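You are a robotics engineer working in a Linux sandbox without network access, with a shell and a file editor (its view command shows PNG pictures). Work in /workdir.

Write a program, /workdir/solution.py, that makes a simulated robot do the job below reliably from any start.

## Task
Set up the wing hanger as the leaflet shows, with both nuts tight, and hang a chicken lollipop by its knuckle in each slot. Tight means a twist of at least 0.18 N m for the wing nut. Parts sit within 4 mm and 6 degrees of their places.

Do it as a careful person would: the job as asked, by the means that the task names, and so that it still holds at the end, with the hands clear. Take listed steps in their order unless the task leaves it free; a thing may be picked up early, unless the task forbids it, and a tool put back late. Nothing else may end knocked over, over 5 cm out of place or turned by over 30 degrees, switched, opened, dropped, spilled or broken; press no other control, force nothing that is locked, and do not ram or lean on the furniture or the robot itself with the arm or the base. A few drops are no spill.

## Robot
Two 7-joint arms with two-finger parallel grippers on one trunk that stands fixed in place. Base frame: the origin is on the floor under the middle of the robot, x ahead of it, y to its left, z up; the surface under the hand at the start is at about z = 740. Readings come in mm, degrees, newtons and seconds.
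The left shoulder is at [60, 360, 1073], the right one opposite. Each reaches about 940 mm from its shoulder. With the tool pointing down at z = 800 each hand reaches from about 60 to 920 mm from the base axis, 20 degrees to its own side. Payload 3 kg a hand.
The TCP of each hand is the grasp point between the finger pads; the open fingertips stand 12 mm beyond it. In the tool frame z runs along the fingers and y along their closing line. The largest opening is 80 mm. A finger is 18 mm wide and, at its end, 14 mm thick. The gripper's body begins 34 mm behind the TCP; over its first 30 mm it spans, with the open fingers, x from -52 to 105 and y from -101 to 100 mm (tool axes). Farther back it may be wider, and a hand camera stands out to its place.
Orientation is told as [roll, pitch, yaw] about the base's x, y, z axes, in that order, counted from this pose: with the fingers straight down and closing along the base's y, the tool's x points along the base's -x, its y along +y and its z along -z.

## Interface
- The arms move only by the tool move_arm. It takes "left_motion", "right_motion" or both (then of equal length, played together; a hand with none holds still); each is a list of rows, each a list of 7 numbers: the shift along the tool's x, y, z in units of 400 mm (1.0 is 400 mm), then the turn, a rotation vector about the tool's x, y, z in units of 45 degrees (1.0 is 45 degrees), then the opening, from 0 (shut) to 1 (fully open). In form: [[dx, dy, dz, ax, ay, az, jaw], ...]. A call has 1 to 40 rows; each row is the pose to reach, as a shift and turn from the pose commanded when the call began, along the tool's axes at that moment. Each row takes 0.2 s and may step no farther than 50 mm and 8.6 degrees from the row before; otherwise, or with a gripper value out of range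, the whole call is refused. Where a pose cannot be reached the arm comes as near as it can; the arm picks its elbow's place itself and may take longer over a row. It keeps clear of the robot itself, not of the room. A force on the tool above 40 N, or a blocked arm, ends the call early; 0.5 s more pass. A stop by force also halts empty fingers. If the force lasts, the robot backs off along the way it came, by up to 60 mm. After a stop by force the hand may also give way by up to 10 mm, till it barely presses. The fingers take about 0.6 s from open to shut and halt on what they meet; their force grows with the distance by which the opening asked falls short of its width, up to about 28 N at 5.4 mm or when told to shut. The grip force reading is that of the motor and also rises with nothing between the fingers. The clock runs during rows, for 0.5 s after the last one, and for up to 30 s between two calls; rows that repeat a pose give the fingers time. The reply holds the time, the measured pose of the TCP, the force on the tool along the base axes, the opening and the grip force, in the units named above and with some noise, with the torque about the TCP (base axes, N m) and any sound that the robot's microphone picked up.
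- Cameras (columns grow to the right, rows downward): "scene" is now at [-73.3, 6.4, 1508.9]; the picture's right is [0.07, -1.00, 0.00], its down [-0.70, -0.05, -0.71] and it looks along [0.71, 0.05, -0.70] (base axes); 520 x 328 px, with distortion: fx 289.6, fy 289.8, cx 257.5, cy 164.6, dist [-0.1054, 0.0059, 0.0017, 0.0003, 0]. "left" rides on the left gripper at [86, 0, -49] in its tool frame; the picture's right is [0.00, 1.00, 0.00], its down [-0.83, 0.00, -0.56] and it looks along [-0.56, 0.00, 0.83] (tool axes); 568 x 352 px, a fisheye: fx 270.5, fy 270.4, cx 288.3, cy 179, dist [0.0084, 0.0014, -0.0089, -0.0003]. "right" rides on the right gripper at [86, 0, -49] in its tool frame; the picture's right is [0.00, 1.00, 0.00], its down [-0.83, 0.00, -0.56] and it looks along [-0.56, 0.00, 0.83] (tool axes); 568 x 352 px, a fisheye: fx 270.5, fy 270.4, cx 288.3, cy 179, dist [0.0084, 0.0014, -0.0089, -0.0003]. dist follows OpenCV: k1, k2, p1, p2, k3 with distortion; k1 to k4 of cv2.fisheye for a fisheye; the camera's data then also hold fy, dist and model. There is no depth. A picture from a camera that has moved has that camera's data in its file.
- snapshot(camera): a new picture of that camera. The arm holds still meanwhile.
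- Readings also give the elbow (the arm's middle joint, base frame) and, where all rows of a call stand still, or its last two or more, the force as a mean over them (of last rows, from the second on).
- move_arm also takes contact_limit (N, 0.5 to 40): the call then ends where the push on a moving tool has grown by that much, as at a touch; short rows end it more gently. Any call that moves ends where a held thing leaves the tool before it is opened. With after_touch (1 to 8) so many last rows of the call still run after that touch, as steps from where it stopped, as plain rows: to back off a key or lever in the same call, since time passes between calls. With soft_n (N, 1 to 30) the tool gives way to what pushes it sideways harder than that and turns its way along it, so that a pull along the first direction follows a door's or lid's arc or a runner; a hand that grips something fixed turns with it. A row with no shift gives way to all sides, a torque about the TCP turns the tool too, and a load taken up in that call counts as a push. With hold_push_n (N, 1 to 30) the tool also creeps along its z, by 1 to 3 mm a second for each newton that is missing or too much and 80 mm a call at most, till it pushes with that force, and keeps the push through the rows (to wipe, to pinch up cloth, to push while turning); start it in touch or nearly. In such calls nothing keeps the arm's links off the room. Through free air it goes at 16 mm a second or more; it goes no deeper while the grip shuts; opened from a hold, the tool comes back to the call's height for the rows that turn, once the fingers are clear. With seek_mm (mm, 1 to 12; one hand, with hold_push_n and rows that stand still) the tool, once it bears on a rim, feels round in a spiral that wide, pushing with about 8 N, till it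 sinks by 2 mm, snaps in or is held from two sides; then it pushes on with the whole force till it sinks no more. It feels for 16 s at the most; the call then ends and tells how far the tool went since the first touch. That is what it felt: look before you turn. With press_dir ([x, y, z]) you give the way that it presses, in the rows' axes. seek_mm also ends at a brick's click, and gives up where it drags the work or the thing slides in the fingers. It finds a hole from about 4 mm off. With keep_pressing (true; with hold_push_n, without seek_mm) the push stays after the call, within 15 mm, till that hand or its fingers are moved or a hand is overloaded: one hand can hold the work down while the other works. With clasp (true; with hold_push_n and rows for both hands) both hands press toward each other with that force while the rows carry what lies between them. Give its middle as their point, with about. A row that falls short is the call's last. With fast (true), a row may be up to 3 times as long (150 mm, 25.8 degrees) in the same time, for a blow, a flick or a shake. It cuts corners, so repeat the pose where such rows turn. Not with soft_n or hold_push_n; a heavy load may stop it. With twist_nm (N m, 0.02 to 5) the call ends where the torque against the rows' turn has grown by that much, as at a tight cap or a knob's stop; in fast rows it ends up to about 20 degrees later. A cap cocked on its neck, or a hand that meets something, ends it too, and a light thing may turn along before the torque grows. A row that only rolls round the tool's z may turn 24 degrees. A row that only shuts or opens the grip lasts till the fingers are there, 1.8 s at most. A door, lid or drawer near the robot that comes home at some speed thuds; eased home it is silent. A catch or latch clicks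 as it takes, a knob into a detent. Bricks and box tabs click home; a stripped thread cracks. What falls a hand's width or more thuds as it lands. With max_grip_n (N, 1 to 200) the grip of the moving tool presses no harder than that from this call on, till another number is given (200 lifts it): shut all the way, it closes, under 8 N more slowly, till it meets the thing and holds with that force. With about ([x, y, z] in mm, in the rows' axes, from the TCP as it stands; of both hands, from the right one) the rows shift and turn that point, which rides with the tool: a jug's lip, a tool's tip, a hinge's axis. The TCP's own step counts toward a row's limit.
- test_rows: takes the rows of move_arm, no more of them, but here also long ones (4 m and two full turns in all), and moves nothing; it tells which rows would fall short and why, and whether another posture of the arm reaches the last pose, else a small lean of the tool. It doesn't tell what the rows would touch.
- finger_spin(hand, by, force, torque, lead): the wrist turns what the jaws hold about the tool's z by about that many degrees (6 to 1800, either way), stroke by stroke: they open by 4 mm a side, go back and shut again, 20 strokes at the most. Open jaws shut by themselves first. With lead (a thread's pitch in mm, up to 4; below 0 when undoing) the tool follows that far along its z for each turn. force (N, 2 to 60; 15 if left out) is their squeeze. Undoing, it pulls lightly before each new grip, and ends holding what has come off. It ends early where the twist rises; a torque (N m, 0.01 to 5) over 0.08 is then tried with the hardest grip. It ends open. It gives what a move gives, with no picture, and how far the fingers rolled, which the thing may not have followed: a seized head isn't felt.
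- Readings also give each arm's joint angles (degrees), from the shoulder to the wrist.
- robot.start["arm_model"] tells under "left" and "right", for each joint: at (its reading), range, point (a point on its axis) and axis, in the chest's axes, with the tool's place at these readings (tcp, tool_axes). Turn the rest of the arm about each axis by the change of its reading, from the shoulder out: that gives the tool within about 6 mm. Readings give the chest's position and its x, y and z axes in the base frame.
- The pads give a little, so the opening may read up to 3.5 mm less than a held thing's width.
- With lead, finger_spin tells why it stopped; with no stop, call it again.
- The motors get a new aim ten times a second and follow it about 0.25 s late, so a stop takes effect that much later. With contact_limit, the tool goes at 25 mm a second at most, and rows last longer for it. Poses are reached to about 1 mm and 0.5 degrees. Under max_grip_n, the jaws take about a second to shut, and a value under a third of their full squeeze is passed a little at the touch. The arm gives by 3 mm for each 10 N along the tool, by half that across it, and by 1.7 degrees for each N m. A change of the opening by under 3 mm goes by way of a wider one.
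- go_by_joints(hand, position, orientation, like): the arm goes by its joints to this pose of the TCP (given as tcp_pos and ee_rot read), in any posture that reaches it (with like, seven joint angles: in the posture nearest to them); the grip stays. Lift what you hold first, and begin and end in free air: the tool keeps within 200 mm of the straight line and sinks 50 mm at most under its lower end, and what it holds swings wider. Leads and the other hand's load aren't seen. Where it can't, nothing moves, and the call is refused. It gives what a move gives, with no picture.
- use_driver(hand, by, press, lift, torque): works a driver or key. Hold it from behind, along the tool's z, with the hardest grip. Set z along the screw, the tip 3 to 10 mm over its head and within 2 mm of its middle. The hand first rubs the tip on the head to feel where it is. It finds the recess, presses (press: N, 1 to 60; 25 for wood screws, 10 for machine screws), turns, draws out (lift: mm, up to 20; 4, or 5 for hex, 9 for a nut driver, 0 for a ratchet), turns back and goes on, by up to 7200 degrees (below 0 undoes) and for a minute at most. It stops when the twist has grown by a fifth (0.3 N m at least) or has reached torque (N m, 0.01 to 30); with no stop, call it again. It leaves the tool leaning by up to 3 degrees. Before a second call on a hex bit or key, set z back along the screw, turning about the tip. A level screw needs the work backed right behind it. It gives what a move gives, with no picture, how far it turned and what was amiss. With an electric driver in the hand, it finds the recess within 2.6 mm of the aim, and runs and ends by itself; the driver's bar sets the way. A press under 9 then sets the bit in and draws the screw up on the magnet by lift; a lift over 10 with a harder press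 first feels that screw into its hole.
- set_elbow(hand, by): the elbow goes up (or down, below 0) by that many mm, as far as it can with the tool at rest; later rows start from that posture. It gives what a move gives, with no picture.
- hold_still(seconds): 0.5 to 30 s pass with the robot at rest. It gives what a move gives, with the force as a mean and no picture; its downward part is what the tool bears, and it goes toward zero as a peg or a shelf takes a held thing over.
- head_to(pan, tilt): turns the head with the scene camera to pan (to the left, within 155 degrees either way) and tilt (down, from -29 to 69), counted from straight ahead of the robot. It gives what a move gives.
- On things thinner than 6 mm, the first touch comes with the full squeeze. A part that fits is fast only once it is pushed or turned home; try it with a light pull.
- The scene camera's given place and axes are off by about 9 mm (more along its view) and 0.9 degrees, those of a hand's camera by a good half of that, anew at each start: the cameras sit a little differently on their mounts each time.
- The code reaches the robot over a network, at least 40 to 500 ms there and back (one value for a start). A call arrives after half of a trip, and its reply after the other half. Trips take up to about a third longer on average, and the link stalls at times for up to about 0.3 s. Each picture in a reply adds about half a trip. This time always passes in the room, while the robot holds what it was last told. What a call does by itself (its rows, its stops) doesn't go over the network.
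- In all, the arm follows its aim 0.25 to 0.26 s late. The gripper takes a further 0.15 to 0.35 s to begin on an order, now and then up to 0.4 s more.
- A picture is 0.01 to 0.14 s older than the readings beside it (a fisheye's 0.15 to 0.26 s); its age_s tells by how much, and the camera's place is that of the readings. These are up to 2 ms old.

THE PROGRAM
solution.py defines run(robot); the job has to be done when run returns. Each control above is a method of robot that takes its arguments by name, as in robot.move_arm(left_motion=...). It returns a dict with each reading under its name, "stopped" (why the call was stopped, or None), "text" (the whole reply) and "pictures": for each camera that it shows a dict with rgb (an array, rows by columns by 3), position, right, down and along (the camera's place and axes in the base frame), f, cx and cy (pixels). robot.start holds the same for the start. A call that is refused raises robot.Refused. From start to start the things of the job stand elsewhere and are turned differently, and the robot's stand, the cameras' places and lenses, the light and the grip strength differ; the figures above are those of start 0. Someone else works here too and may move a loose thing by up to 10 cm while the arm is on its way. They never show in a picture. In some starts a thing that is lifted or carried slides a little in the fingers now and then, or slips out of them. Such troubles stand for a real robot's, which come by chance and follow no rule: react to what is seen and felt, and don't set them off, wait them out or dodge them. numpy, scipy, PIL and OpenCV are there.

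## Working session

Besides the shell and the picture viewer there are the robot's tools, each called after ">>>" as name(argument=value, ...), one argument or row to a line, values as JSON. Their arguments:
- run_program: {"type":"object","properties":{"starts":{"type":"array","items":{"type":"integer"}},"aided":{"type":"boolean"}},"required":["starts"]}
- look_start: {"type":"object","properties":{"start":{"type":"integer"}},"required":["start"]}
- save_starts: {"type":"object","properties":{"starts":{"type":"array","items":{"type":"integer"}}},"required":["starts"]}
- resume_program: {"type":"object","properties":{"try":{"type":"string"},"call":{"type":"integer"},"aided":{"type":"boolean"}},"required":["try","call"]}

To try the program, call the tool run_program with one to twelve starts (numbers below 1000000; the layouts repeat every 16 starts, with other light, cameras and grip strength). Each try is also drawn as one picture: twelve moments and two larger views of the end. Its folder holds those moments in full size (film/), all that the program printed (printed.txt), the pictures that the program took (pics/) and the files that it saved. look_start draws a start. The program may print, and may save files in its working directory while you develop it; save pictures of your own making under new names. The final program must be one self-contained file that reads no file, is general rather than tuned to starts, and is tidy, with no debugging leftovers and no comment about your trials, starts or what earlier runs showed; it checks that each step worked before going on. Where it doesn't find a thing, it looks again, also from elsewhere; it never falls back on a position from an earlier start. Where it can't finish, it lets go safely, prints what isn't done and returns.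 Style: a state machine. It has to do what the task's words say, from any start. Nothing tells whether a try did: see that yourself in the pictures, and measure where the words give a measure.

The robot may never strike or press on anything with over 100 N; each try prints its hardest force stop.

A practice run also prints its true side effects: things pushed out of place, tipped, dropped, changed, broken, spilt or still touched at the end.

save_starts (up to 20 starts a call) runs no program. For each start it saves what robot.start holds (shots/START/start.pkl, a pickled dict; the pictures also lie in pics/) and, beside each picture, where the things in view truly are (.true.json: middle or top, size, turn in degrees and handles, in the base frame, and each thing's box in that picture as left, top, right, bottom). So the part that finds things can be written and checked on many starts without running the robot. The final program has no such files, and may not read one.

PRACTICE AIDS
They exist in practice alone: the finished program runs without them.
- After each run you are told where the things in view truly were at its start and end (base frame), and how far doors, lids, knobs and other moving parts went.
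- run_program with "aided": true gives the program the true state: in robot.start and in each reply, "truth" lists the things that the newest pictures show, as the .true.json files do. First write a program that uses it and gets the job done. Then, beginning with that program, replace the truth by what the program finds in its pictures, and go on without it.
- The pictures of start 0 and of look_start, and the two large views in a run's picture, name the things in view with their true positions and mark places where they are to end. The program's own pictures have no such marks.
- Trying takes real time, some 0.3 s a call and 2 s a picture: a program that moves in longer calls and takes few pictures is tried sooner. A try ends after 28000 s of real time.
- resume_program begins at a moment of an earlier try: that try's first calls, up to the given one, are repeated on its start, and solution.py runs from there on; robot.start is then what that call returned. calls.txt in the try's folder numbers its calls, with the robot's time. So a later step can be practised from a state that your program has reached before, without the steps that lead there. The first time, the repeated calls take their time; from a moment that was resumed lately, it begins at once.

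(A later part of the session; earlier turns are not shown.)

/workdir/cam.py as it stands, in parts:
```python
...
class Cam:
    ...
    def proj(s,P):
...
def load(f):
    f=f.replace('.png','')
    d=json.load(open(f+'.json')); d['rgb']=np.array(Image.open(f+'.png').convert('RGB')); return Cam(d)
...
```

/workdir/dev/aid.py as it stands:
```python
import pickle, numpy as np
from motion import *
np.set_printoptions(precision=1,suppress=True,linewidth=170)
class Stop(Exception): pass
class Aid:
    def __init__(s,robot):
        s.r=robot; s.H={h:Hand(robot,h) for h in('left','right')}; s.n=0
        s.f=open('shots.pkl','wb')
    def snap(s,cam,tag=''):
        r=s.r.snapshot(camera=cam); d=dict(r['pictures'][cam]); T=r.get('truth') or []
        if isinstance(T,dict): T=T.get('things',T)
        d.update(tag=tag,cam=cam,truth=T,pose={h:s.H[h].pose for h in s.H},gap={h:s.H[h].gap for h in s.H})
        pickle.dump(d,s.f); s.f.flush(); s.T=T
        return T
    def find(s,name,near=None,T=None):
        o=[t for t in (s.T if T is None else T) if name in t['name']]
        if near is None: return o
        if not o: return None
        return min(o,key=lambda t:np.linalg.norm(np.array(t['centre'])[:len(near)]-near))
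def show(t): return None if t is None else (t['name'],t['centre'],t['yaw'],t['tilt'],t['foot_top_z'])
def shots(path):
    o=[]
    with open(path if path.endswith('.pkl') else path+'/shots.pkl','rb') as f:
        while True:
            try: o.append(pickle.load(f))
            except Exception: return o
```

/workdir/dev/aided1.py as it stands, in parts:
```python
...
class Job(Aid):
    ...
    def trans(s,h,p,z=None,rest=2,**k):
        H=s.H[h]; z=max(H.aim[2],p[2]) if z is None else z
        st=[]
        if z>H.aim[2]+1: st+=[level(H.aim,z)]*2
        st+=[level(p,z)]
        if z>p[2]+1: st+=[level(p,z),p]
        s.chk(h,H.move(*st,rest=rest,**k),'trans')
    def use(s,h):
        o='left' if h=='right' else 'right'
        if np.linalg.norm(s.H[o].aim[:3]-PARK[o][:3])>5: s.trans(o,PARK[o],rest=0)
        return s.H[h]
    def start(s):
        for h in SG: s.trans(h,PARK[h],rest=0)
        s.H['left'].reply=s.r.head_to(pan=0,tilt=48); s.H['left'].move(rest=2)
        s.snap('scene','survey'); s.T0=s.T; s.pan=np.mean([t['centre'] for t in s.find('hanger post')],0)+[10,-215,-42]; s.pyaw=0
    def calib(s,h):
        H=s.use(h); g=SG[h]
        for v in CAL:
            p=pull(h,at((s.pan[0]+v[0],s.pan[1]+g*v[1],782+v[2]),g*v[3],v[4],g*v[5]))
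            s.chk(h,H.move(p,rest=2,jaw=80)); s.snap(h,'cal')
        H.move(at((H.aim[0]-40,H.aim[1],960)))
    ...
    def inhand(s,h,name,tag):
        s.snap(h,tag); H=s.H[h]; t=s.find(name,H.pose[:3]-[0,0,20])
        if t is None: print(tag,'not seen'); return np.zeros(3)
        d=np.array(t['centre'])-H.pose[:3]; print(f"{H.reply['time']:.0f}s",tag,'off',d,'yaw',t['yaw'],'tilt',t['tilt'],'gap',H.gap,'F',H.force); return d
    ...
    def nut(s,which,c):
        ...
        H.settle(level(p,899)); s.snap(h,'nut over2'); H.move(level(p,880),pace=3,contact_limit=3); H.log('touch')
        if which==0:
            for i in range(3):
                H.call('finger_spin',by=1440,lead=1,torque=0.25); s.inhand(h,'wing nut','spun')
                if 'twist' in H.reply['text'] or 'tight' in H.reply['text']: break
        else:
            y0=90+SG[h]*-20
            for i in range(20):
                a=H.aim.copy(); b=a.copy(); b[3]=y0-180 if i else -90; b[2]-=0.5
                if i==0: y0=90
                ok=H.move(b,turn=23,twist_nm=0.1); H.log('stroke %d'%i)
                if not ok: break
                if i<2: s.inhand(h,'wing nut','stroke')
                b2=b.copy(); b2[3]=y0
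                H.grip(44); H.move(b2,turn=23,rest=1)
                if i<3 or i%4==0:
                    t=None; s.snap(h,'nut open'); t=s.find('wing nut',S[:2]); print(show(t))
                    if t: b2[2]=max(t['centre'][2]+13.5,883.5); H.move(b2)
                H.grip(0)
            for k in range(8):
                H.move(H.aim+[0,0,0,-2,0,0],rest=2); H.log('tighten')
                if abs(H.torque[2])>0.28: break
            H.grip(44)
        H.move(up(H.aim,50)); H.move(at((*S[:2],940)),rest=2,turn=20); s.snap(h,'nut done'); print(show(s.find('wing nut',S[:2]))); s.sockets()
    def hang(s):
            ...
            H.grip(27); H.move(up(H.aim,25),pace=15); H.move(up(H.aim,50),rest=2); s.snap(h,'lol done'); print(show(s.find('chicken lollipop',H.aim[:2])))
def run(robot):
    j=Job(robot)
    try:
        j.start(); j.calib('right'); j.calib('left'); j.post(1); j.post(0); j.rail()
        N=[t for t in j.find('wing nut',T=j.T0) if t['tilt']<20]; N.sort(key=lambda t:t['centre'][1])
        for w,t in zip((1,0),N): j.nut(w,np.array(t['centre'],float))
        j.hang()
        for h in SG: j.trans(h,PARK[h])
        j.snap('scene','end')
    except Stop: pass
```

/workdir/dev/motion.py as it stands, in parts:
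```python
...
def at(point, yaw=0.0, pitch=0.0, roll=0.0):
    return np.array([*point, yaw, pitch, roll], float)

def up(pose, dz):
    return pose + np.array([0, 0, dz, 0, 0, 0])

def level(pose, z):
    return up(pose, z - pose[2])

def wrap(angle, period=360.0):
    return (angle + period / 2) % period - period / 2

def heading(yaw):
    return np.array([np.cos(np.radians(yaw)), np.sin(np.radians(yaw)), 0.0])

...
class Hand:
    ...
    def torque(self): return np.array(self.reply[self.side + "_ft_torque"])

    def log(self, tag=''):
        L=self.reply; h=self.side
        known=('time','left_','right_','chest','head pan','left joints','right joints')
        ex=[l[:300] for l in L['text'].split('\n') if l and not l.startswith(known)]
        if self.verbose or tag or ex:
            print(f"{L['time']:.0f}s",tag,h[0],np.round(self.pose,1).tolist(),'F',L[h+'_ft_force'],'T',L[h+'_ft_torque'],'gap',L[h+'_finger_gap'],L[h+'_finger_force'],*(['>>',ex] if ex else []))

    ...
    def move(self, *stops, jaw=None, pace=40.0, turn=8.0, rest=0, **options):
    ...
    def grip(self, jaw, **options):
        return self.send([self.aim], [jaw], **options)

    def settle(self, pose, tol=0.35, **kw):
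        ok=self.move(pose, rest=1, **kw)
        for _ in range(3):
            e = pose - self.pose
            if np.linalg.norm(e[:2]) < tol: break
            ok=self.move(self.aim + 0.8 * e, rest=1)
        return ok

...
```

```bash
cd /workdir; cut -c1-175 runs/012_start3/printed.txt | head -75; echo; grep -E "MOVED|PAN|off \[|seated|touch" runs/012_start6/printed.txt | cut -c1-150 | head -40
```

```text
post 1 left -12
62s gripped l [685.2, 225.1, 837.7, 0.1, -11.9, -0.0] F [0.4, 0.0, -0.2] T [0.01, -0.01, 0.0] gap 13.9 23.1
62s post gripped off [ -0.2  -0.1 -29.7] yaw -90.0 tilt 0 gap 13.9 F [ 0.4  0.  -0.2]
64s post lifted off [  0.   -0.2 -28.9] yaw -90.0 tilt 0 gap 13.9 F [ 0.4  0.1 -1.2]
68s post over off [ -0.8  -0.5 -29.6] yaw -90.0 tilt 0 gap 13.9 F [-0.2 -0.8 -0.1]
75s  l [730.2, -115.2, 841.7, -0.4, -12.0, 0.0] F [0.4, -1.1, 0.0] T [-0.02, 0.0, 0.0] gap 13.9 23.0 >> ["stopped in row 9 (left hand): the force on the tool changed by as muc
75s seated l [730.2, -115.2, 841.7, -0.4, -12.0, 0.0] F [0.4, -1.1, 0.0] T [-0.02, 0.0, 0.0] gap 13.9 23.0 >> ["stopped in row 9 (left hand): the force on the tool changed by 
('hanger post', [730.0, -115.0, 812.0], -90.0, 0, [754.0, 871.0])
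post 0 left 0
90s gripped l [755.3, 225.4, 838.0, 0.3, -0.1, -0.1] F [-0.2, -0.6, -0.8] T [0.03, 0.0, 0.01] gap 13.9 22.8
90s post gripped off [ -0.3  -0.4 -29. ] yaw -90.0 tilt 0 gap 13.9 F [-0.2 -0.6 -0.8]
92s post lifted off [  0.2   0.  -29.4] yaw -90.0 tilt 0 gap 13.9 F [ 0.  -0.5 -0.2]
94s post over off [ -0.3  -0.4 -30. ] yaw -90.0 tilt 0 gap 13.9 F [-0.5  0.  -0.5]
101s  l [729.6, 134.8, 842.1, 0.1, -0.1, 0.3] F [0.6, 0.4, -0.7] T [-0.02, -0.04, -0.02] gap 13.9 23.4 >> ["stopped in row 9 (left hand): the force on the tool changed by as m
101s seated l [729.6, 134.8, 842.1, 0.1, -0.1, 0.3] F [0.6, 0.4, -0.7] T [-0.02, -0.04, -0.02] gap 13.9 23.4 >> ["stopped in row 9 (left hand): the force on the tool changed b
('hanger post', [729.0, 135.0, 812.0], -90.0, 0, [754.0, 871.0])
PAN by posts [729.5  10.  812. ] 0.22918189575410042
('slotted rail', [580.0, 50.0, 761.0], -90.0, 0, [750.0, 772.0])
117s gripped l [580.0, 50.1, 769.2, -90.0, 0.0, 0.0] F [-0.5, -0.6, -0.1] T [0.21, -0.07, 0.1] gap 10.0 23.2
117s rail gripped off [ 0.  -0.1 -8.2] yaw -90.0 tilt 0 gap 10.0 F [-0.5 -0.6 -0.1]
120s rail lifted off [ 0.1 -0.4 -8.6] yaw -90.0 tilt 0 gap 10.0 F [ 0.2 -0.2 -5.7]
PAN by posts [729.5  10.  812. ] 0.22918189575410042
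posts [array([ 730., -115.,  812.]), array([729., 135., 812.])]
123s rail over off [-0.2  0.4 -8.4] yaw -90.0 tilt 0 gap 10.0 F [ 0.  -0.3 -4. ]
129s  l [730.0, 10.5, 873.3, -89.9, -0.2, 0.3] F [0.1, -0.2, -2.5] T [-0.01, 0.0, -0.02] gap 10.0 22.6 >> ["stopped in row 6 (left hand): the force on the tool changed by as m
129s seated l [730.0, 10.5, 873.3, -89.9, -0.2, 0.3] F [0.1, -0.2, -2.5] T [-0.01, 0.0, -0.02] gap 10.0 22.6 >> ["stopped in row 6 (left hand): the force on the tool changed b
('slotted rail', [730.0, 10.0, 865.0], -90.0, 0, [854.0, 876.0])
MOVED ('wing nut', [494.0, 287.0, 750.0], -84.0, 0, [740.0, 760.0])
149s gripped l [494.1, 286.9, 763.5, -84.1, 0.3, 0.0] F [0.5, 0.4, -0.4] T [0.01, -0.02, 0.02] gap 3.7 23.1
149s nut gripped off [ -0.1   0.1 -13.5] yaw -84.0 tilt 0 gap 3.7 F [ 0.5  0.4 -0.4]
150s nut lifted off [  0.    0.2 -14.1] yaw -84.0 tilt 1 gap 3.7 F [ 1.   0.5 -1. ]
156s  l [578.4, -9.8, 773.7, 0.1, 0.3, -0.1] F [-0.6, -0.6, -1.3] T [0.04, 0.02, -0.04] gap 3.7 23.3 >> ["stopped in row 3 (left hand): the force on the tool changed by as muc
156s put l [578.4, -9.8, 773.7, 0.1, 0.3, -0.1] F [-0.6, -0.6, -1.3] T [0.04, 0.02, -0.04] gap 3.7 23.3 >> ["stopped in row 3 (left hand): the force on the tool changed by as 
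175s gripped r [577.4, -10.1, 772.7, 0.0, 0.0, 0.4] F [-0.3, 0.0, -0.2] T [0.04, 0.0, 0.0] gap 3.6 23.2
175s nut gripped off [  0.6   0.1 -12.7] yaw 0.0 tilt 0 gap 3.6 F [-0.3  0.  -0.2]
177s nut lifted off [  1.    0.  -13.1] yaw 0.0 tilt 0 gap 3.6 F [-0.4  0.1  0.6]
180s nut over off [  0.5   0.3 -12.1] yaw 0.0 tilt 0 gap 3.6 F [ 0.8  0.1 -1.1]
('hanger post', [730.0, -115.0, 812.0], -90.0, 0, [754.0, 871.0])
186s  r [729.3, -114.3, 886.5, 0.0, 0.0, 0.0] F [-0.3, -0.2, 0.6] T [0.03, 0.02, -0.03] gap 3.6 23.5 >> ["stopped in row 6 (right hand): the force on the tool changed by as mu
186s touch r [729.3, -114.3, 886.5, 0.0, 0.0, 0.0] F [-0.3, -0.2, 0.6] T [0.03, 0.02, -0.03] gap 3.6 23.5 >> ["stopped in row 6 (right hand): the force on the tool changed by 
188s stroke 0 r [729.7, -114.0, 886.3, -89.3, -0.2, 0.1] F [0.0, -0.4, -0.4] T [-0.08, -0.01, 0.03] gap 3.6 22.9
188s stroke off [  0.3  -1.  -12.3] yaw -89.0 tilt 0 gap 3.6 F [ 0.  -0.4 -0.4]
('wing nut', [730.0, -115.0, 874.0], -90.0, 0, [864.0, 884.0])
198s stroke 1 r [730.3, -114.2, 887.1, -90.0, -0.3, 0.0] F [-0.9, -1.5, -0.3] T [-0.08, 0.03, 0.03] gap 3.6 23.4
198s stroke off [ -0.3   1.2 -14.1] yaw 90.0 tilt 1 gap 3.6 F [-0.9 -1.5 -0.3]
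('wing nut', [730.0, -115.0, 873.0], 90.0, 0, [863.0, 883.0])
208s stroke 2 r [730.1, -114.7, 885.9, -90.0, -0.1, 0.2] F [-0.1, -2.0, 0.2] T [-0.17, 0.01, 0.04] gap 3.5 23.2
('wing nut', [730.0, -115.0, 873.0], -90.0, 0, [863.0, 883.0])
218s stroke 3 r [730.3, -115.0, 886.4, -90.2, -0.1, 0.1] F [-0.1, -1.6, 3.3] T [-0.1, 0.07, 0.01] gap 3.5 22.7
226s stroke 4 r [730.1, -115.0, 885.6, -90.0, 0.2, 0.1] F [-0.4, -1.9, 0.1] T [-0.16, -0.03, 0.01] gap 3.7 23.3
('wing nut', [730.0, -115.0, 872.0], -90.0, 0, [862.0, 882.0])
236s stroke 5 r [729.7, -113.9, 885.6, -89.7, -0.3, 0.1] F [0.7, -3.1, 0.6] T [-0.12, -0.04, 0.02] gap 3.4 23.2
245s stroke 6 r [730.1, -114.7, 884.6, -90.2, 0.0, 0.1] F [-0.6, -2.2, -0.2] T [-0.11, 0.02, 0.02] gap 3.6 23.0
254s stroke 7 r [730.3, -114.0, 883.8, -89.7, -0.2, -0.1] F [0.5, -1.3, 0.0] T [-0.14, -0.05, 0.02] gap 3.5 23.1
263s stroke 8 r [730.1, -114.8, 883.6, -90.1, -0.2, 0.1] F [-0.3, -2.3, 0.2] T [-0.09, -0.03, -0.01] gap 3.6 23.2
('wing nut', [730.0, -115.0, 870.0], -90.0, 0, [860.0, 880.0])
272s stroke 9 r [730.0, -114.1, 883.7, -90.1, -0.3, 0.2] F [-0.8, -1.8, 0.3] T [-0.12, 0.02, 0.05] gap 3.5 23.3
282s stroke 10 r [730.3, -114.4, 883.2, -90.1, 0.1, -0.1] F [-0.3, -2.5, 2.8] T [-0.05, -0.04, 0.03] gap 3.1 23.3
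291s stroke 11 r [730.2, -114.8, 883.2, -90.1, 0.2, 0.1] F [-0.6, -0.2, 3.0] T [0.05, 0.01, 0.03] gap 3.6 22.9
300s  r [730.3, -114.5, 881.8, 2.3, -0.2, 0.3] F [0.1, -0.9, 0.2] T [-0.01, 0.01, 0.01] gap 4.2 23.4 >> ['stopped in row 5 (right hand): the torque grew by the amount asked; t
300s stroke 12 r [730.3, -114.5, 881.8, 2.3, -0.2, 0.3] F [0.1, -0.9, 0.2] T [-0.01, 0.01, 0.01] gap 4.2 23.4 >> ['stopped in row 5 (right hand): the torque grew by the amount
301s tighten r [730.2, -114.5, 881.8, 0.5, -0.2, 0.3] F [-0.4, 0.3, 0.0] T [-0.01, -0.01, 0.03] gap 4.1 22.9
302s tighten r [730.2, -114.5, 881.8, -1.5, -0.2, 0.3] F [-0.3, 0.3, 0.0] T [0.0, 0.01, 0.02] gap 4.2 23.0
303s tighten r [730.2, -114.5, 881.8, -3.5, -0.2, 0.4] F [-1.0, -0.2, 0.6] T [-0.02, 0.02, 0.06] gap 4.2 23.4
304s tighten r [730.1, -114.5, 881.8, -5.4, -0.2, 0.4] F [-0.3, 0.3, 0.9] T [0.01, -0.05, 0.07] gap 4.2 22.5
306s tighten r [730.1, -114.5, 881.8, -7.3, -0.2, 0.4] F [-0.6, -0.4, 0.0] T [-0.01, 0.01, 0.06] gap 4.2 23.2
307s tighten r [730.1, -114.6, 881.8, -9.4, -0.2, 0.4] F [0.3, -0.1, -0.3] T [0.0, -0.01, 0.11] gap 4.2 23.2
308s tighten r [730.1, -114.6, 881.8, -11.4, -0.2, 0.4] F [-0.1, 0.1, 1.2] T [-0.03, 0.01, 0.1] gap 4.2 22.6
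309s tighten r [730.1, -114.6, 881.8, -13.4, -0.2, 0.4] F [-0.7, 0.1, 0.9] T [0.02, 0.0, 0.09] gap 4.2 22.8
Traceback (most recent call last):
  File "/workdir/dev/aided1.py", line 162, in run

73s post gripped off [  0.1  -0.2 -29. ] yaw -90.0 tilt 0 gap 13.8 F [0.6 0.6 0.5]
75s post lifted off [  0.2  -0.4 -28.3] yaw -90.0 tilt 0 gap 13.8 F [-0.3 -0.7 -0.8]
79s post over off [ -0.1  -0.4 -28.5] yaw -90.0 tilt 0 gap 13.8 F [ 0.2  0.3 -0.9]
85s seated r [679.4, -164.8, 867.6, 0.0, 0.0, 0.2] F [0.1, 0.4, -0.7] T [0.02, -0.03, 0.02] gap 13.8 39.9 >> ["stopped in row 4 (right hand): the forc
104s post gripped off [ -0.4   0.2 -29.7] yaw -90.0 tilt 0 gap 13.8 F [-0.3 -0.3  0.2]
106s post lifted off [ -0.5  -0.5 -30.1] yaw -90.0 tilt 0 gap 13.8 F [-1.   0.1 -0.7]
109s post over off [ -0.1  -0.8 -30.2] yaw -90.0 tilt 0 gap 13.8 F [ 0.  -0.6 -0.3]
116s seated l [679.6, 84.4, 842.3, 0.0, -0.2, 0.2] F [-0.4, 0.0, -0.2] T [0.08, 0.0, -0.04] gap 13.8 39.0 >> ["stopped in row 9 (left hand): the force
140s rail gripped off [-0.5 -0.2 -7.9] yaw -90.0 tilt 0 gap 10.0 F [-1.1 -0.2 -0.2]
143s rail lifted off [ 0.3  0.4 -7.9] yaw -90.0 tilt 0 gap 10.0 F [-0.4  1.  -4.9]
146s rail over off [-0.6  0.3 -7.2] yaw -90.0 tilt 0 gap 10.0 F [-0.9 -1.  -5.3]
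152s seated r [681.7, -39.2, 872.9, 90.0, -0.1, 0.0] F [-0.6, -0.3, -2.9] T [-0.08, 0.02, 0.03] gap 10.0 38.8 >> ["stopped in row 6 (right hand): the 
168s nut gripped off [ -0.6  -0.2 -12.6] yaw -20.0 tilt 1 gap 3.5 F [0.5 0.3 0. ]
170s nut lifted off [ -0.6   0.1 -13.1] yaw -20.0 tilt 0 gap 3.5 F [ 0.2 -0.1  0.1]
174s nut over off [ -0.9  -0.3 -12.8] yaw 0.0 tilt 0 gap 3.5 F [-0.6  0.  -1. ]
178s touch r [678.9, -165.1, 892.1, 0.1, 0.0, -0.2] F [0.2, 0.5, 0.0] T [0.02, -0.01, 0.01] gap 3.5 38.7 >> ["stopped in row 5 (right hand): the force
180s stroke off [  0.4   0.8 -12.8] yaw -90.0 tilt 0 gap 3.5 F [-0.2 -0.2  0.1]
190s stroke off [  0.   -0.1 -14.6] yaw 90.0 tilt 1 gap 3.6 F [ 1.   0.4 -0.7]
```

```bash
cd /workdir; cat > dev/crop.py <<'EOF'
import sys; sys.path[:0]=['/workdir/dev','/workdir']
from aid import *
from cam import Cam
import cv2
from PIL import Image, ImageDraw
def crop(d,P,r=30,size=300,label=''):
    c=Cam(d); u=c.proj(np.array(P,float)); k=r*270/np.linalg.norm(np.array(P)-c.p)
    M=np.array([[-size/2/k,0,size/2+u[0]*size/2/k],[0,-size/2/k,size/2+u[1]*size/2/k]])
    im=Image.fromarray(cv2.warpAffine(d['rgb'],M,(size,size),flags=cv2.INTER_CUBIC)); ImageDraw.Draw(im).text((2,2),label,fill=(255,255,0)); return im
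def sheet(ims,out,cols=5):
    ims=[Image.fromarray(i) if isinstance(i,np.ndarray) else i for i in ims]
    w=max(i.width for i in ims); h=max(i.height for i in ims); W=Image.new('RGB',(w*cols,h*((len(ims)+cols-1)//cols)))
    for k,i in enumerate(ims): W.paste(i,((k%cols)*w,(k//cols)*h))
    W.save(out)
EOF
python - <<'EOF'
import sys; sys.path[:0]=['/workdir/dev','/workdir']
from crop import *
ims=[]
for r in('012_start1','012_start3','012_start6'):
    S=shots('runs/'+r)
    for tag in('nut far','nut near','nut lifted','nut over2','nut open'):
        d=[d for d in S if d['tag']==tag][-1]; p=d['pose'][d['cam']]
        t=min([t for t in d['truth'] if 'nut' in t['name']],key=lambda t:np.linalg.norm(np.array(t['centre'])-p[:3]))
        ims.append(crop(d,t['centre'],32,330,tag))
sheet(ims,'v/a.png')
EOF
python - <<'EOF'
import json,glob
for s in(0,9,14,15,2,4,5):
    for f in glob.glob(f'/workdir/shots/{s}/pics/000_scene.true.json'):
        T=json.load(open(f)); T=T if isinstance(T,list) else T.get('things',T)
        print(s,[(t['name'][:8],t['centre'],t['yaw'],t['tilt']) for t in T if t.get('tilt',0)>20])
EOF
```

```text
0 [('wing nut', [615.0, 459.0, 747.0], 179.0, 96)]
9 [('wing nut', [470.0, 414.0, 747.0], 180.0, 96)]
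14 [('chicken ', [866.0, -235.0, 754.0], 93.0, 99), ('wing nut', [443.0, 223.0, 747.0], 89.0, 96)]
15 [('chicken ', [871.0, -184.0, 754.0], -79.0, 98), ('wing nut', [544.0, 506.0, 747.0], 174.0, 96)]
2 [('chicken ', [605.0, -512.0, 754.0], -36.0, 99), ('chicken ', [902.0, -427.0, 754.0], -38.0, 99)]
4 [('chicken ', [599.0, -555.0, 754.0], -5.0, 99)]
5 [('chicken ', [421.0, -402.0, 754.0], 9.0, 98)]
```

View /workdir/v/a.png

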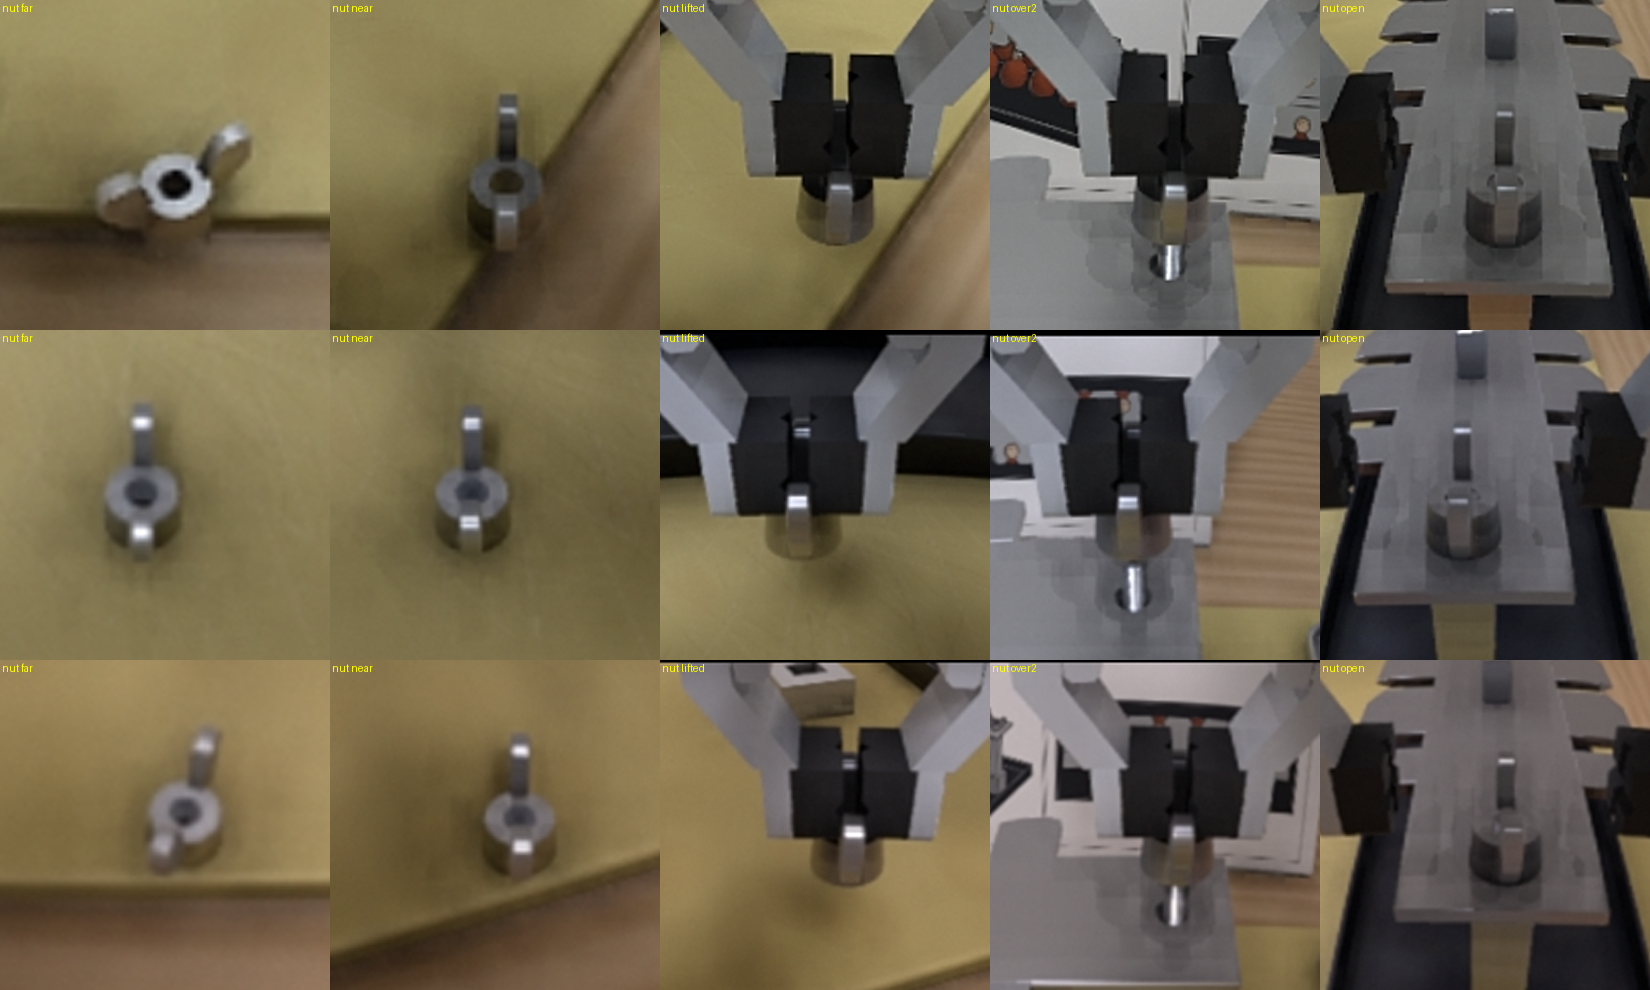

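```bash
cd /workdir; python - <<'EOF'
s=open('dev/aided1.py').read()
s=s.replace("H.move(up(H.aim,50)); H.move(at((*S[:2],940)),rest=2,turn=20);","H.move(up(H.aim,50)); H.move(at((*S[:2],940)),rest=2);")
s=s.replace("b[2]-=0.5\n","b[2]=max(884,b[2]-0.5)\n").replace("883.5","884")
s=s.replace("for k in range(8):","for k in range(16):").replace("H.torque[2])>0.28","H.torque[2])>0.36")
s=s.replace("""def run(robot):
    j=Job(robot)
    try:
""","""def lying(j):
    h='left'; H=j.use(h); t=[t for t in j.find('wing nut',T=j.T0) if t['tilt']>20][0]
    a=90 if abs(t['yaw'])>150 else 180
    spot=np.array([j.pan[0]-150,j.pan[1]+270,750.]); 
    if a==180: spot[1]+=15
    for k,(t1,t2,g) in enumerate([(0,58,200),(15,52,200),(0,58,10),(15,52,10),(22,48,200),(8,55,200)]):
        c=np.array(t['centre'],float); a=a+wrap(t['yaw']+90-a,180); yaw=wrap(a-180-50)+50; z0=740 if c[2]<752 else 750
        print('--- variant',t1,t2,g,show(t),'a',a)
        p=at(c+4*heading(a),yaw,-t1); p[:3]+=heading(a)*t1*0.05
        j.trans(h,level(p,z0+110),jaw=48); j.snap(h,'lying far'); H.move(level(p,z0+70),rest=2); j.snap(h,'lying near')
        t=j.find('wing nut',c[:2]); 
        if np.linalg.norm(np.array(t['centre'])-c)>2: print('MOVED',show(t)); continue
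        H.settle(level(p,z0+21)); H.move(level(H.aim,z0+8),pace=3,contact_limit=2.5); H.move(rest=2); H.log('down')
        H.grip(0,max_grip_n=g); H.move(rest=3); H.log('grip'); j.snap(h,'lying gripped'); print(show(j.find('wing nut',c[:2])))
        ok=H.move(level(H.aim,z0+60),pace=15,rest=2); j.inhand(h,'wing nut','lying lifted')
        if H.gap<20:
            H.grip(48,max_grip_n=200); H.move(level(H.aim,850),rest=2); j.snap(h,'lost'); t=j.find('wing nut',c[:2]); print('LOST',show(t))
        else:
            q=at(spot,90,t2); H.move(level(H.aim,850),at((*spot[:2],850),90,0),level(q,820),level(q,790),rest=2); j.inhand(h,'wing nut','lying turned')
            H.move(level(q,760),pace=3,contact_limit=2.5); H.log('placed'); j.snap(h,'lying placed'); print(show(j.find('wing nut',spot[:2])))
            H.move(up(H.aim,.7)); H.grip(44,max_grip_n=200); H.move(rest=3); H.move(level(H.aim,830),at((*spot[:2],850),90,0),rest=2); j.snap(h,'lying done'); t=j.find('wing nut',spot[:2]); print('RESULT',show(t)); a=-90 if t['tilt']>20 else a
            if t['tilt']>20: a=90
        if t['tilt']<20:
            c=np.array(t['centre'],float); yaw=90+wrap(t['yaw']+90-90,180); p=at(c+[0,0,7],yaw,35); H.move(level(p,820),jaw=48); H.settle(p,pace=15); H.grip(0); H.move(level(p,820),pace=20)
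            p=at((*spot[:2],820),0,-35); H.move(p,level(p,780)); H.move(level(p,760),pace=3,contact_limit=2.5); H.grip(48); H.move(rest=3); H.move(level(H.aim,820),at((*spot[:2],850)),rest=2)
            j.snap(h,'laid'); t=j.find('wing nut',spot[:2]); print('laid',show(t)); a=0
            if t['tilt']<20: return
def run(robot):
    j=Job(robot)
    try:
        j.start()
        if any(t['tilt']>20 for t in j.find('wing nut',T=j.T0)): return lying(j)
""").replace("j.start(); j.calib('right')","j.calib('right')")
open('dev/aided1.py','w').write(s)
s=open('dev/motion.py').read()
s=s.replace("""        if self.verbose or tag or ex:""","""        ex=[e.replace('the force on the tool changed by as much as was asked','TOUCH').replace('the commanded pose','cmd')[:170 if 'stopped in' not in e else 55] for e in ex]
        if tag and getattr(self,'lastlog',None)==L['time']: ex=[]
        if ex and not tag and ('TOUCH' in ex[0] or 'torque gr' in ex[0]): return
        if self.verbose or tag or ex:""")
open('dev/motion.py','w').write(s)
EOF
cat > solution.py <<'EOF'
import sys, traceback; sys.path.insert(0,'/workdir/dev')
import aided1 as m
def run(robot):
    out=sys.stdout; sys.stdout=open('log.txt','w',buffering=1)
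    try: m.run(robot)
    except Exception: traceback.print_exc(file=sys.stdout); print('CRASH',file=out)
    sys.stdout=out
EOF
python -c "import solution"
```

```text
(no output)
```

>>> run_program(
  starts=[4,7,8,11,0,9,14],
  aided=true,
)

```text
start 4: the program ran to its end; ended at 137 s after 103 calls; force stops 0; side effects: none; picture: runs/013_start4/film.png
truly, at the start (base frame, mm): hanger post middle [685.0, 125.0, 808.0], turned -90.0 degrees; hanger post middle [755.0, 125.0, 808.0], turned -90.0 degrees; slotted rail middle [580.0, -50.0, 761.0], turned -90.0 degrees; chicken lollipop middle [575.0, -389.0, 796.0], turned 99.0 degrees; chicken lollipop middle [599.0, -555.0, 754.0], turned -5.0 degrees; chicken lollipop middle [716.0, -401.0, 796.0], turned 0.0 degrees; chicken lollipop middle [771.0, -400.0, 796.0], turned -90.0 degrees; chicken lollipop middle [490.0, -309.0, 782.0], turned 28.0 degrees; chicken lollipop middle [637.0, -330.0, 796.0], turned -90.0 degrees; chicken lollipop middle [704.0, -330.0, 796.0], turned -90.0 degrees; chicken lollipop middle [771.0, -330.0, 796.0], turned -90.0 degrees; wing nut middle [538.0, 131.0, 760.0], turned -65.0 degrees; wing nut middle [583.0, 172.0, 760.0], turned 145.0 degrees; steel dish middle [670.0, -365.0, 756.0], turned -90.0 degrees; yellow prep board middle [670.0, -90.0, 755.0], turned -90.0 degrees; drip pan middle [730.0, -90.0, 766.0], turned -90.0 degrees
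truly, at the end (base frame, mm): hanger post middle [730.0, -215.0, 812.0], turned -90.0 degrees; hanger post middle [730.0, 35.0, 812.0], turned -90.0 degrees; slotted rail middle [580.0, -50.0, 761.0], turned -90.0 degrees; chicken lollipop middle [575.0, -389.0, 796.0], turned 99.0 degrees; chicken lollipop middle [599.0, -555.0, 754.0], turned -5.0 degrees; chicken lollipop middle [716.0, -401.0, 796.0], turned 0.0 degrees; chicken lollipop middle [771.0, -400.0, 796.0], turned -90.0 degrees; chicken lollipop middle [490.0, -309.0, 782.0], turned 28.0 degrees; chicken lollipop middle [637.0, -330.0, 796.0], turned -90.0 degrees; chicken lollipop middle [704.0, -330.0, 796.0], turned -90.0 degrees; chicken lollipop middle [771.0, -330.0, 796.0], turned -90.0 degrees; wing nut middle [538.0, 131.0, 760.0], turned -65.0 degrees; wing nut middle [583.0, 172.0, 760.0], turned 145.0 degrees; yellow prep board middle [670.0, -90.0, 755.0], turned -90.0 degrees; drip pan middle [730.0, -90.0, 766.0], turned -90.0 degrees; steel dish middle [670.0, -365.0, 756.0], turned -90.0 degrees

start 7: the program ran to its end; ended at 489 s after 295 calls; force stops 0; side effects: none; picture: runs/013_start7/film.png
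truly, at the start (base frame, mm): hanger post middle [685.0, 225.0, 808.0], turned -90.0 degrees; hanger post middle [755.0, 225.0, 808.0], turned -90.0 degrees; slotted rail middle [580.0, 50.0, 761.0], turned -90.0 degrees; chicken lollipop middle [550.0, -304.0, 796.0], turned 95.0 degrees; chicken lollipop middle [637.0, -300.0, 796.0], turned -90.0 degrees; chicken lollipop middle [704.0, -300.0, 796.0], turned -90.0 degrees; chicken lollipop middle [760.0, -362.0, 792.0], turned -95.0 degrees; chicken lollipop middle [525.0, -171.0, 792.0], turned -44.0 degrees; chicken lollipop middle [637.0, -230.0, 796.0], turned -90.0 degrees; chicken lollipop middle [704.0, -230.0, 796.0], turned -90.0 degrees; chicken lollipop middle [758.0, -284.0, 796.0], turned -60.0 degrees; wing nut middle [615.0, 294.0, 760.0], turned -69.0 degrees; wing nut middle [545.0, 362.0, 760.0], turned 124.0 degrees; yellow prep board middle [670.0, 10.0, 755.0], turned -90.0 degrees; drip pan middle [730.0, 10.0, 766.0], turned -90.0 degrees; steel dish middle [670.0, -265.0, 756.0], turned -90.0 degrees
truly, at the end (base frame, mm): hanger post middle [730.0, -113.0, 812.0], turned -93.0 degrees; hanger post middle [730.0, 136.0, 813.0], turned -90.0 degrees; slotted rail middle [730.0, 11.0, 865.0], turned -90.0 degrees; chicken lollipop middle [550.0, -304.0, 796.0], turned 95.0 degrees; chicken lollipop middle [637.0, -300.0, 796.0], turned -90.0 degrees; chicken lollipop middle [704.0, -300.0, 796.0], turned -90.0 degrees; chicken lollipop middle [760.0, -362.0, 792.0], turned -95.0 degrees; chicken lollipop middle [525.0, -171.0, 792.0], turned -44.0 degrees; chicken lollipop middle [637.0, -230.0, 796.0], turned -90.0 degrees; chicken lollipop middle [704.0, -230.0, 796.0], turned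 -90.0 degrees; chicken lollipop middle [758.0, -284.0, 796.0], turned -60.0 degrees; wing nut middle [730.0, -113.0, 868.0], turned -37.0 degrees; wing nut middle [730.0, 134.0, 873.0], turned -82.0 degrees; drip pan middle [730.0, 12.0, 766.0], turned -90.0 degrees; yellow prep board middle [670.0, 10.0, 755.0], turned -90.0 degrees; leaflet middle [976.0, 72.0, 873.0], turned -98.0 degrees

start 8: the program ran to its end; ended at 577 s after 464 calls; force stops 0; side effects: none; picture: runs/013_start8/film.png
truly, at the start (base frame, mm): hanger post middle [635.0, 275.0, 808.0], turned -90.0 degrees; hanger post middle [705.0, 275.0, 808.0], turned -90.0 degrees; slotted rail middle [530.0, 100.0, 761.0], turned -90.0 degrees; chicken lollipop middle [440.0, -234.0, 782.0], turned -1.0 degrees; chicken lollipop middle [587.0, -250.0, 796.0], turned -90.0 degrees; chicken lollipop middle [654.0, -250.0, 796.0], turned -90.0 degrees; chicken lollipop middle [734.0, -333.0, 788.0], turned -77.0 degrees; chicken lollipop middle [503.0, -206.0, 796.0], turned -179.0 degrees; chicken lollipop middle [587.0, -120.0, 792.0], turned 101.0 degrees; chicken lollipop middle [654.0, -180.0, 796.0], turned -90.0 degrees; chicken lollipop middle [721.0, -180.0, 796.0], turned -90.0 degrees; wing nut middle [424.0, 278.0, 750.0], turned 81.0 degrees; wing nut middle [570.0, 381.0, 760.0], turned -168.0 degrees; steel dish middle [620.0, -215.0, 756.0], turned -90.0 degrees; yellow prep board middle [620.0, 60.0, 755.0], turned -90.0 degrees; drip pan middle [680.0, 60.0, 766.0], turned -90.0 degrees
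truly, at the end (base frame, mm): hanger post middle [680.0, -65.0, 812.0], turned -93.0 degrees; hanger post middle [679.0, 185.0, 812.0], turned -90.0 degrees; slotted rail middle [680.0, 60.0, 865.0], turned -90.0 degrees; chicken lollipop middle [652.0, 128.0, 832.0], turned -1.0 degrees; chicken lollipop middle [651.0, 84.0, 832.0], turned -90.0 degrees; chicken lollipop middle [652.0, 36.0, 832.0], turned -90.0 degrees; chicken lollipop middle [653.0, -10.0, 832.0], turned -79.0 degrees; chicken lollipop middle [707.0, 82.0, 832.0], turned -179.0 degrees; chicken lollipop middle [705.0, 130.0, 832.0], turned 101.0 degrees; chicken lollipop middle [707.0, 37.0, 832.0], turned -60.0 degrees; chicken lollipop middle [706.0, -9.0, 832.0], turned -90.0 degrees; wing nut middle [680.0, -65.0, 868.0], turned -37.0 degrees; wing nut middle [523.0, 410.0, 760.0], turned -166.0 degrees; steel dish middle [620.0, -215.0, 756.0], turned -90.0 degrees

start 11: the program ran to its end; ended at 661 s after 291 calls; force stops 0; side effects: none; picture: runs/013_start11/film.png
truly, at the start (base frame, mm): hanger post middle [685.0, 275.0, 808.0], turned -90.0 degrees; hanger post middle [755.0, 275.0, 808.0], turned -90.0 degrees; slotted rail middle [580.0, 100.0, 761.0], turned -90.0 degrees; chicken lollipop middle [581.0, -204.0, 796.0], turned 102.0 degrees; chicken lollipop middle [644.0, -266.0, 796.0], turned 112.0 degrees; chicken lollipop middle [704.0, -250.0, 796.0], turned -90.0 degrees; chicken lollipop middle [788.0, -267.0, 796.0], turned -37.0 degrees; chicken lollipop middle [526.0, -100.0, 792.0], turned 6.0 degrees; chicken lollipop middle [637.0, -180.0, 796.0], turned -90.0 degrees; chicken lollipop middle [687.0, -171.0, 796.0], turned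 0.0 degrees; chicken lollipop middle [790.0, -169.0, 796.0], turned 144.0 degrees; wing nut middle [535.0, 275.0, 760.0], turned 136.0 degrees; wing nut middle [547.0, 380.0, 760.0], turned 85.0 degrees; steel dish middle [670.0, -215.0, 756.0], turned -90.0 degrees; yellow prep board middle [670.0, 60.0, 755.0], turned -90.0 degrees; drip pan middle [730.0, 60.0, 766.0], turned -90.0 degrees
truly, at the end (base frame, mm): hanger post middle [730.0, -65.0, 812.0], turned -93.0 degrees; hanger post middle [730.0, 185.0, 812.0], turned -93.0 degrees; slotted rail middle [730.0, 59.0, 865.0], turned -89.0 degrees; chicken lollipop middle [581.0, -204.0, 796.0], turned 102.0 degrees; chicken lollipop middle [644.0, -266.0, 796.0], turned 112.0 degrees; chicken lollipop middle [703.0, -250.0, 796.0], turned -90.0 degrees; chicken lollipop middle [788.0, -267.0, 796.0], turned -37.0 degrees; chicken lollipop middle [526.0, -100.0, 792.0], turned 6.0 degrees; chicken lollipop middle [636.0, -180.0, 796.0], turned -90.0 degrees; chicken lollipop middle [687.0, -171.0, 796.0], turned 0.0 degrees; chicken lollipop middle [790.0, -169.0, 796.0], turned 144.0 degrees; wing nut middle [730.0, -65.0, 868.0], turned 144.0 degrees; wing nut middle [730.0, 185.0, 869.0], turned 10.0 degrees; drip pan middle [730.0, 60.0, 766.0], turned -90.0 degrees; yellow prep board middle [670.0, 60.0, 755.0], turned -90.0 degrees; leaflet middle [983.0, 152.0, 873.0], turned -83.0 degrees

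start 0: the program ran to its end; ended at 67 s after 46 calls; force stops 0; side effects: none; picture: runs/013_start0/film.png
truly, at the start (base frame, mm): hanger post middle [685.0, 275.0, 808.0], turned -90.0 degrees; hanger post middle [755.0, 275.0, 808.0], turned -90.0 degrees; slotted rail middle [580.0, 100.0, 761.0], turned -90.0 degrees; chicken lollipop middle [603.0, -252.0, 796.0], turned 78.0 degrees; chicken lollipop middle [629.0, -311.0, 792.0], turned 30.0 degrees; chicken lollipop middle [704.0, -250.0, 796.0], turned -90.0 degrees; chicken lollipop middle [735.0, -349.0, 782.0], turned -114.0 degrees; chicken lollipop middle [584.0, -121.0, 792.0], turned -141.0 degrees; chicken lollipop middle [637.0, -180.0, 796.0], turned -90.0 degrees; chicken lollipop middle [704.0, -180.0, 796.0], turned -90.0 degrees; chicken lollipop middle [775.0, -227.0, 796.0], turned -87.0 degrees; wing nut middle [542.0, 283.0, 760.0], turned -149.0 degrees; wing nut middle [615.0, 459.0, 747.0], turned 179.0 degrees; steel dish middle [670.0, -215.0, 756.0], turned -90.0 degrees; yellow prep board middle [670.0, 60.0, 755.0], turned -90.0 degrees; drip pan middle [730.0, 60.0, 766.0], turned -90.0 degrees
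truly, at the end (base frame, mm): hanger post middle [685.0, 275.0, 808.0], turned -90.0 degrees; hanger post middle [755.0, 275.0, 808.0], turned -90.0 degrees; slotted rail middle [580.0, 100.0, 761.0], turned -90.0 degrees; chicken lollipop middle [603.0, -252.0, 796.0], turned 78.0 degrees; chicken lollipop middle [629.0, -311.0, 792.0], turned 30.0 degrees; chicken lollipop middle [704.0, -250.0, 796.0], turned -90.0 degrees; chicken lollipop middle [735.0, -349.0, 782.0], turned -114.0 degrees; chicken lollipop middle [584.0, -121.0, 792.0], turned -141.0 degrees; chicken lollipop middle [637.0, -180.0, 796.0], turned -90.0 degrees; chicken lollipop middle [704.0, -180.0, 796.0], turned -90.0 degrees; chicken lollipop middle [775.0, -227.0, 796.0], turned -87.0 degrees; wing nut middle [542.0, 283.0, 760.0], turned -149.0 degrees; wing nut middle [579.0, 330.0, 756.0], turned -91.0 degrees; yellow prep board middle [670.0, 60.0, 755.0], turned -90.0 degrees; drip pan middle [730.0, 60.0, 766.0], turned -90.0 degrees

start 9: the program ran to its end; ended at 69 s after 46 calls; force stops 0; side effects: none; picture: runs/013_start9/film.png
truly, at the start (base frame, mm): hanger post middle [585.0, 225.0, 808.0], turned -90.0 degrees; hanger post middle [655.0, 225.0, 808.0], turned -90.0 degrees; slotted rail middle [447.0, 72.0, 761.0], turned -75.0 degrees; chicken lollipop middle [470.0, -300.0, 796.0], turned -90.0 degrees; chicken lollipop middle [527.0, -303.0, 796.0], turned 35.0 degrees; chicken lollipop middle [604.0, -300.0, 796.0], turned -90.0 degrees; chicken lollipop middle [662.0, -281.0, 796.0], turned 147.0 degrees; chicken lollipop middle [440.0, -170.0, 792.0], turned -23.0 degrees; chicken lollipop middle [522.0, -154.0, 792.0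], turned -41.0 degrees; chicken lollipop middle [604.0, -230.0, 796.0], turned -90.0 degrees; chicken lollipop middle [729.0, -248.0, 792.0], turned -108.0 degrees; wing nut middle [395.0, 268.0, 750.0], turned -89.0 degrees; wing nut middle [470.0, 414.0, 747.0], turned 180.0 degrees; steel dish middle [570.0, -265.0, 756.0], turned -90.0 degrees; drip pan middle [630.0, 10.0, 766.0], turned -90.0 degrees; yellow prep board middle [570.0, 10.0, 755.0], turned -90.0 degrees
truly, at the end (base frame, mm): hanger post middle [585.0, 225.0, 808.0], turned -90.0 degrees; hanger post middle [655.0, 225.0, 808.0], turned -90.0 degrees; slotted rail middle [447.0, 72.0, 761.0], turned -75.0 degrees; chicken lollipop middle [470.0, -300.0, 796.0], turned -90.0 degrees; chicken lollipop middle [527.0, -303.0, 796.0], turned 35.0 degrees; chicken lollipop middle [604.0, -300.0, 796.0], turned -90.0 degrees; chicken lollipop middle [662.0, -281.0, 796.0], turned 147.0 degrees; chicken lollipop middle [440.0, -170.0, 792.0], turned -23.0 degrees; chicken lollipop middle [522.0, -154.0, 792.0], turned -41.0 degrees; chicken lollipop middle [604.0, -230.0, 796.0], turned -90.0 degrees; chicken lollipop middle [729.0, -248.0, 792.0], turned -108.0 degrees; wing nut middle [395.0, 268.0, 750.0], turned -89.0 degrees; wing nut middle [478.0, 280.0, 756.0], turned -91.0 degrees; yellow prep board middle [570.0, 10.0, 755.0], turned -90.0 degrees; drip pan middle [630.0, 10.0, 766.0], turned -90.0 degrees; steel dish middle [570.0, -265.0, 756.0], turned -90.0 degrees

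start 14: the program ran to its end; ended at 66 s after 45 calls; force stops 1, the hardest at 40 N; side effects: none; picture: runs/013_start14/film.png
truly, at the start (base frame, mm): hanger post middle [635.0, 225.0, 808.0], turned -90.0 degrees; hanger post middle [705.0, 225.0, 808.0], turned -90.0 degrees; slotted rail middle [530.0, 50.0, 761.0], turned -90.0 degrees; chicken lollipop middle [503.0, -295.0, 796.0], turned 85.0 degrees; chicken lollipop middle [561.0, -367.0, 792.0], turned -112.0 degrees; chicken lollipop middle [667.0, -394.0, 782.0], turned -155.0 degrees; chicken lollipop middle [749.0, -358.0, 792.0], turned -34.0 degrees; chicken lollipop middle [512.0, -170.0, 792.0], turned -100.0 degrees; chicken lollipop middle [600.0, -272.0, 796.0], turned -178.0 degrees; chicken lollipop middle [654.0, -230.0, 796.0], turned -90.0 degrees; chicken lollipop middle [866.0, -235.0, 754.0], turned 93.0 degrees; wing nut middle [443.0, 223.0, 747.0], turned 89.0 degrees; wing nut middle [461.0, 373.0, 760.0], turned 110.0 degrees; yellow prep board middle [620.0, 10.0, 755.0], turned -90.0 degrees; drip pan middle [680.0, 10.0, 766.0], turned -90.0 degrees; steel dish middle [620.0, -265.0, 756.0], turned -90.0 degrees
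truly, at the end (base frame, mm): hanger post middle [635.0, 225.0, 808.0], turned -90.0 degrees; hanger post middle [705.0, 225.0, 808.0], turned -90.0 degrees; slotted rail middle [530.0, 50.0, 761.0], turned -90.0 degrees; chicken lollipop middle [503.0, -295.0, 796.0], turned 85.0 degrees; chicken lollipop middle [561.0, -367.0, 792.0], turned -112.0 degrees; chicken lollipop middle [667.0, -394.0, 782.0], turned -155.0 degrees; chicken lollipop middle [749.0, -358.0, 792.0], turned -34.0 degrees; chicken lollipop middle [512.0, -170.0, 792.0], turned -100.0 degrees; chicken lollipop middle [600.0, -272.0, 796.0], turned -178.0 degrees; chicken lollipop middle [654.0, -230.0, 796.0], turned -90.0 degrees; chicken lollipop middle [866.0, -235.0, 754.0], turned 93.0 degrees; wing nut middle [529.0, 294.0, 756.0], turned 91.0 degrees; wing nut middle [461.0, 373.0, 760.0], turned 110.0 degrees; yellow prep board middle [620.0, 10.0, 755.0], turned -90.0 degrees; drip pan middle [680.0, 10.0, 766.0], turned -90.0 degrees; steel dish middle [620.0, -265.0, 756.0], turned -90.0 degrees
```

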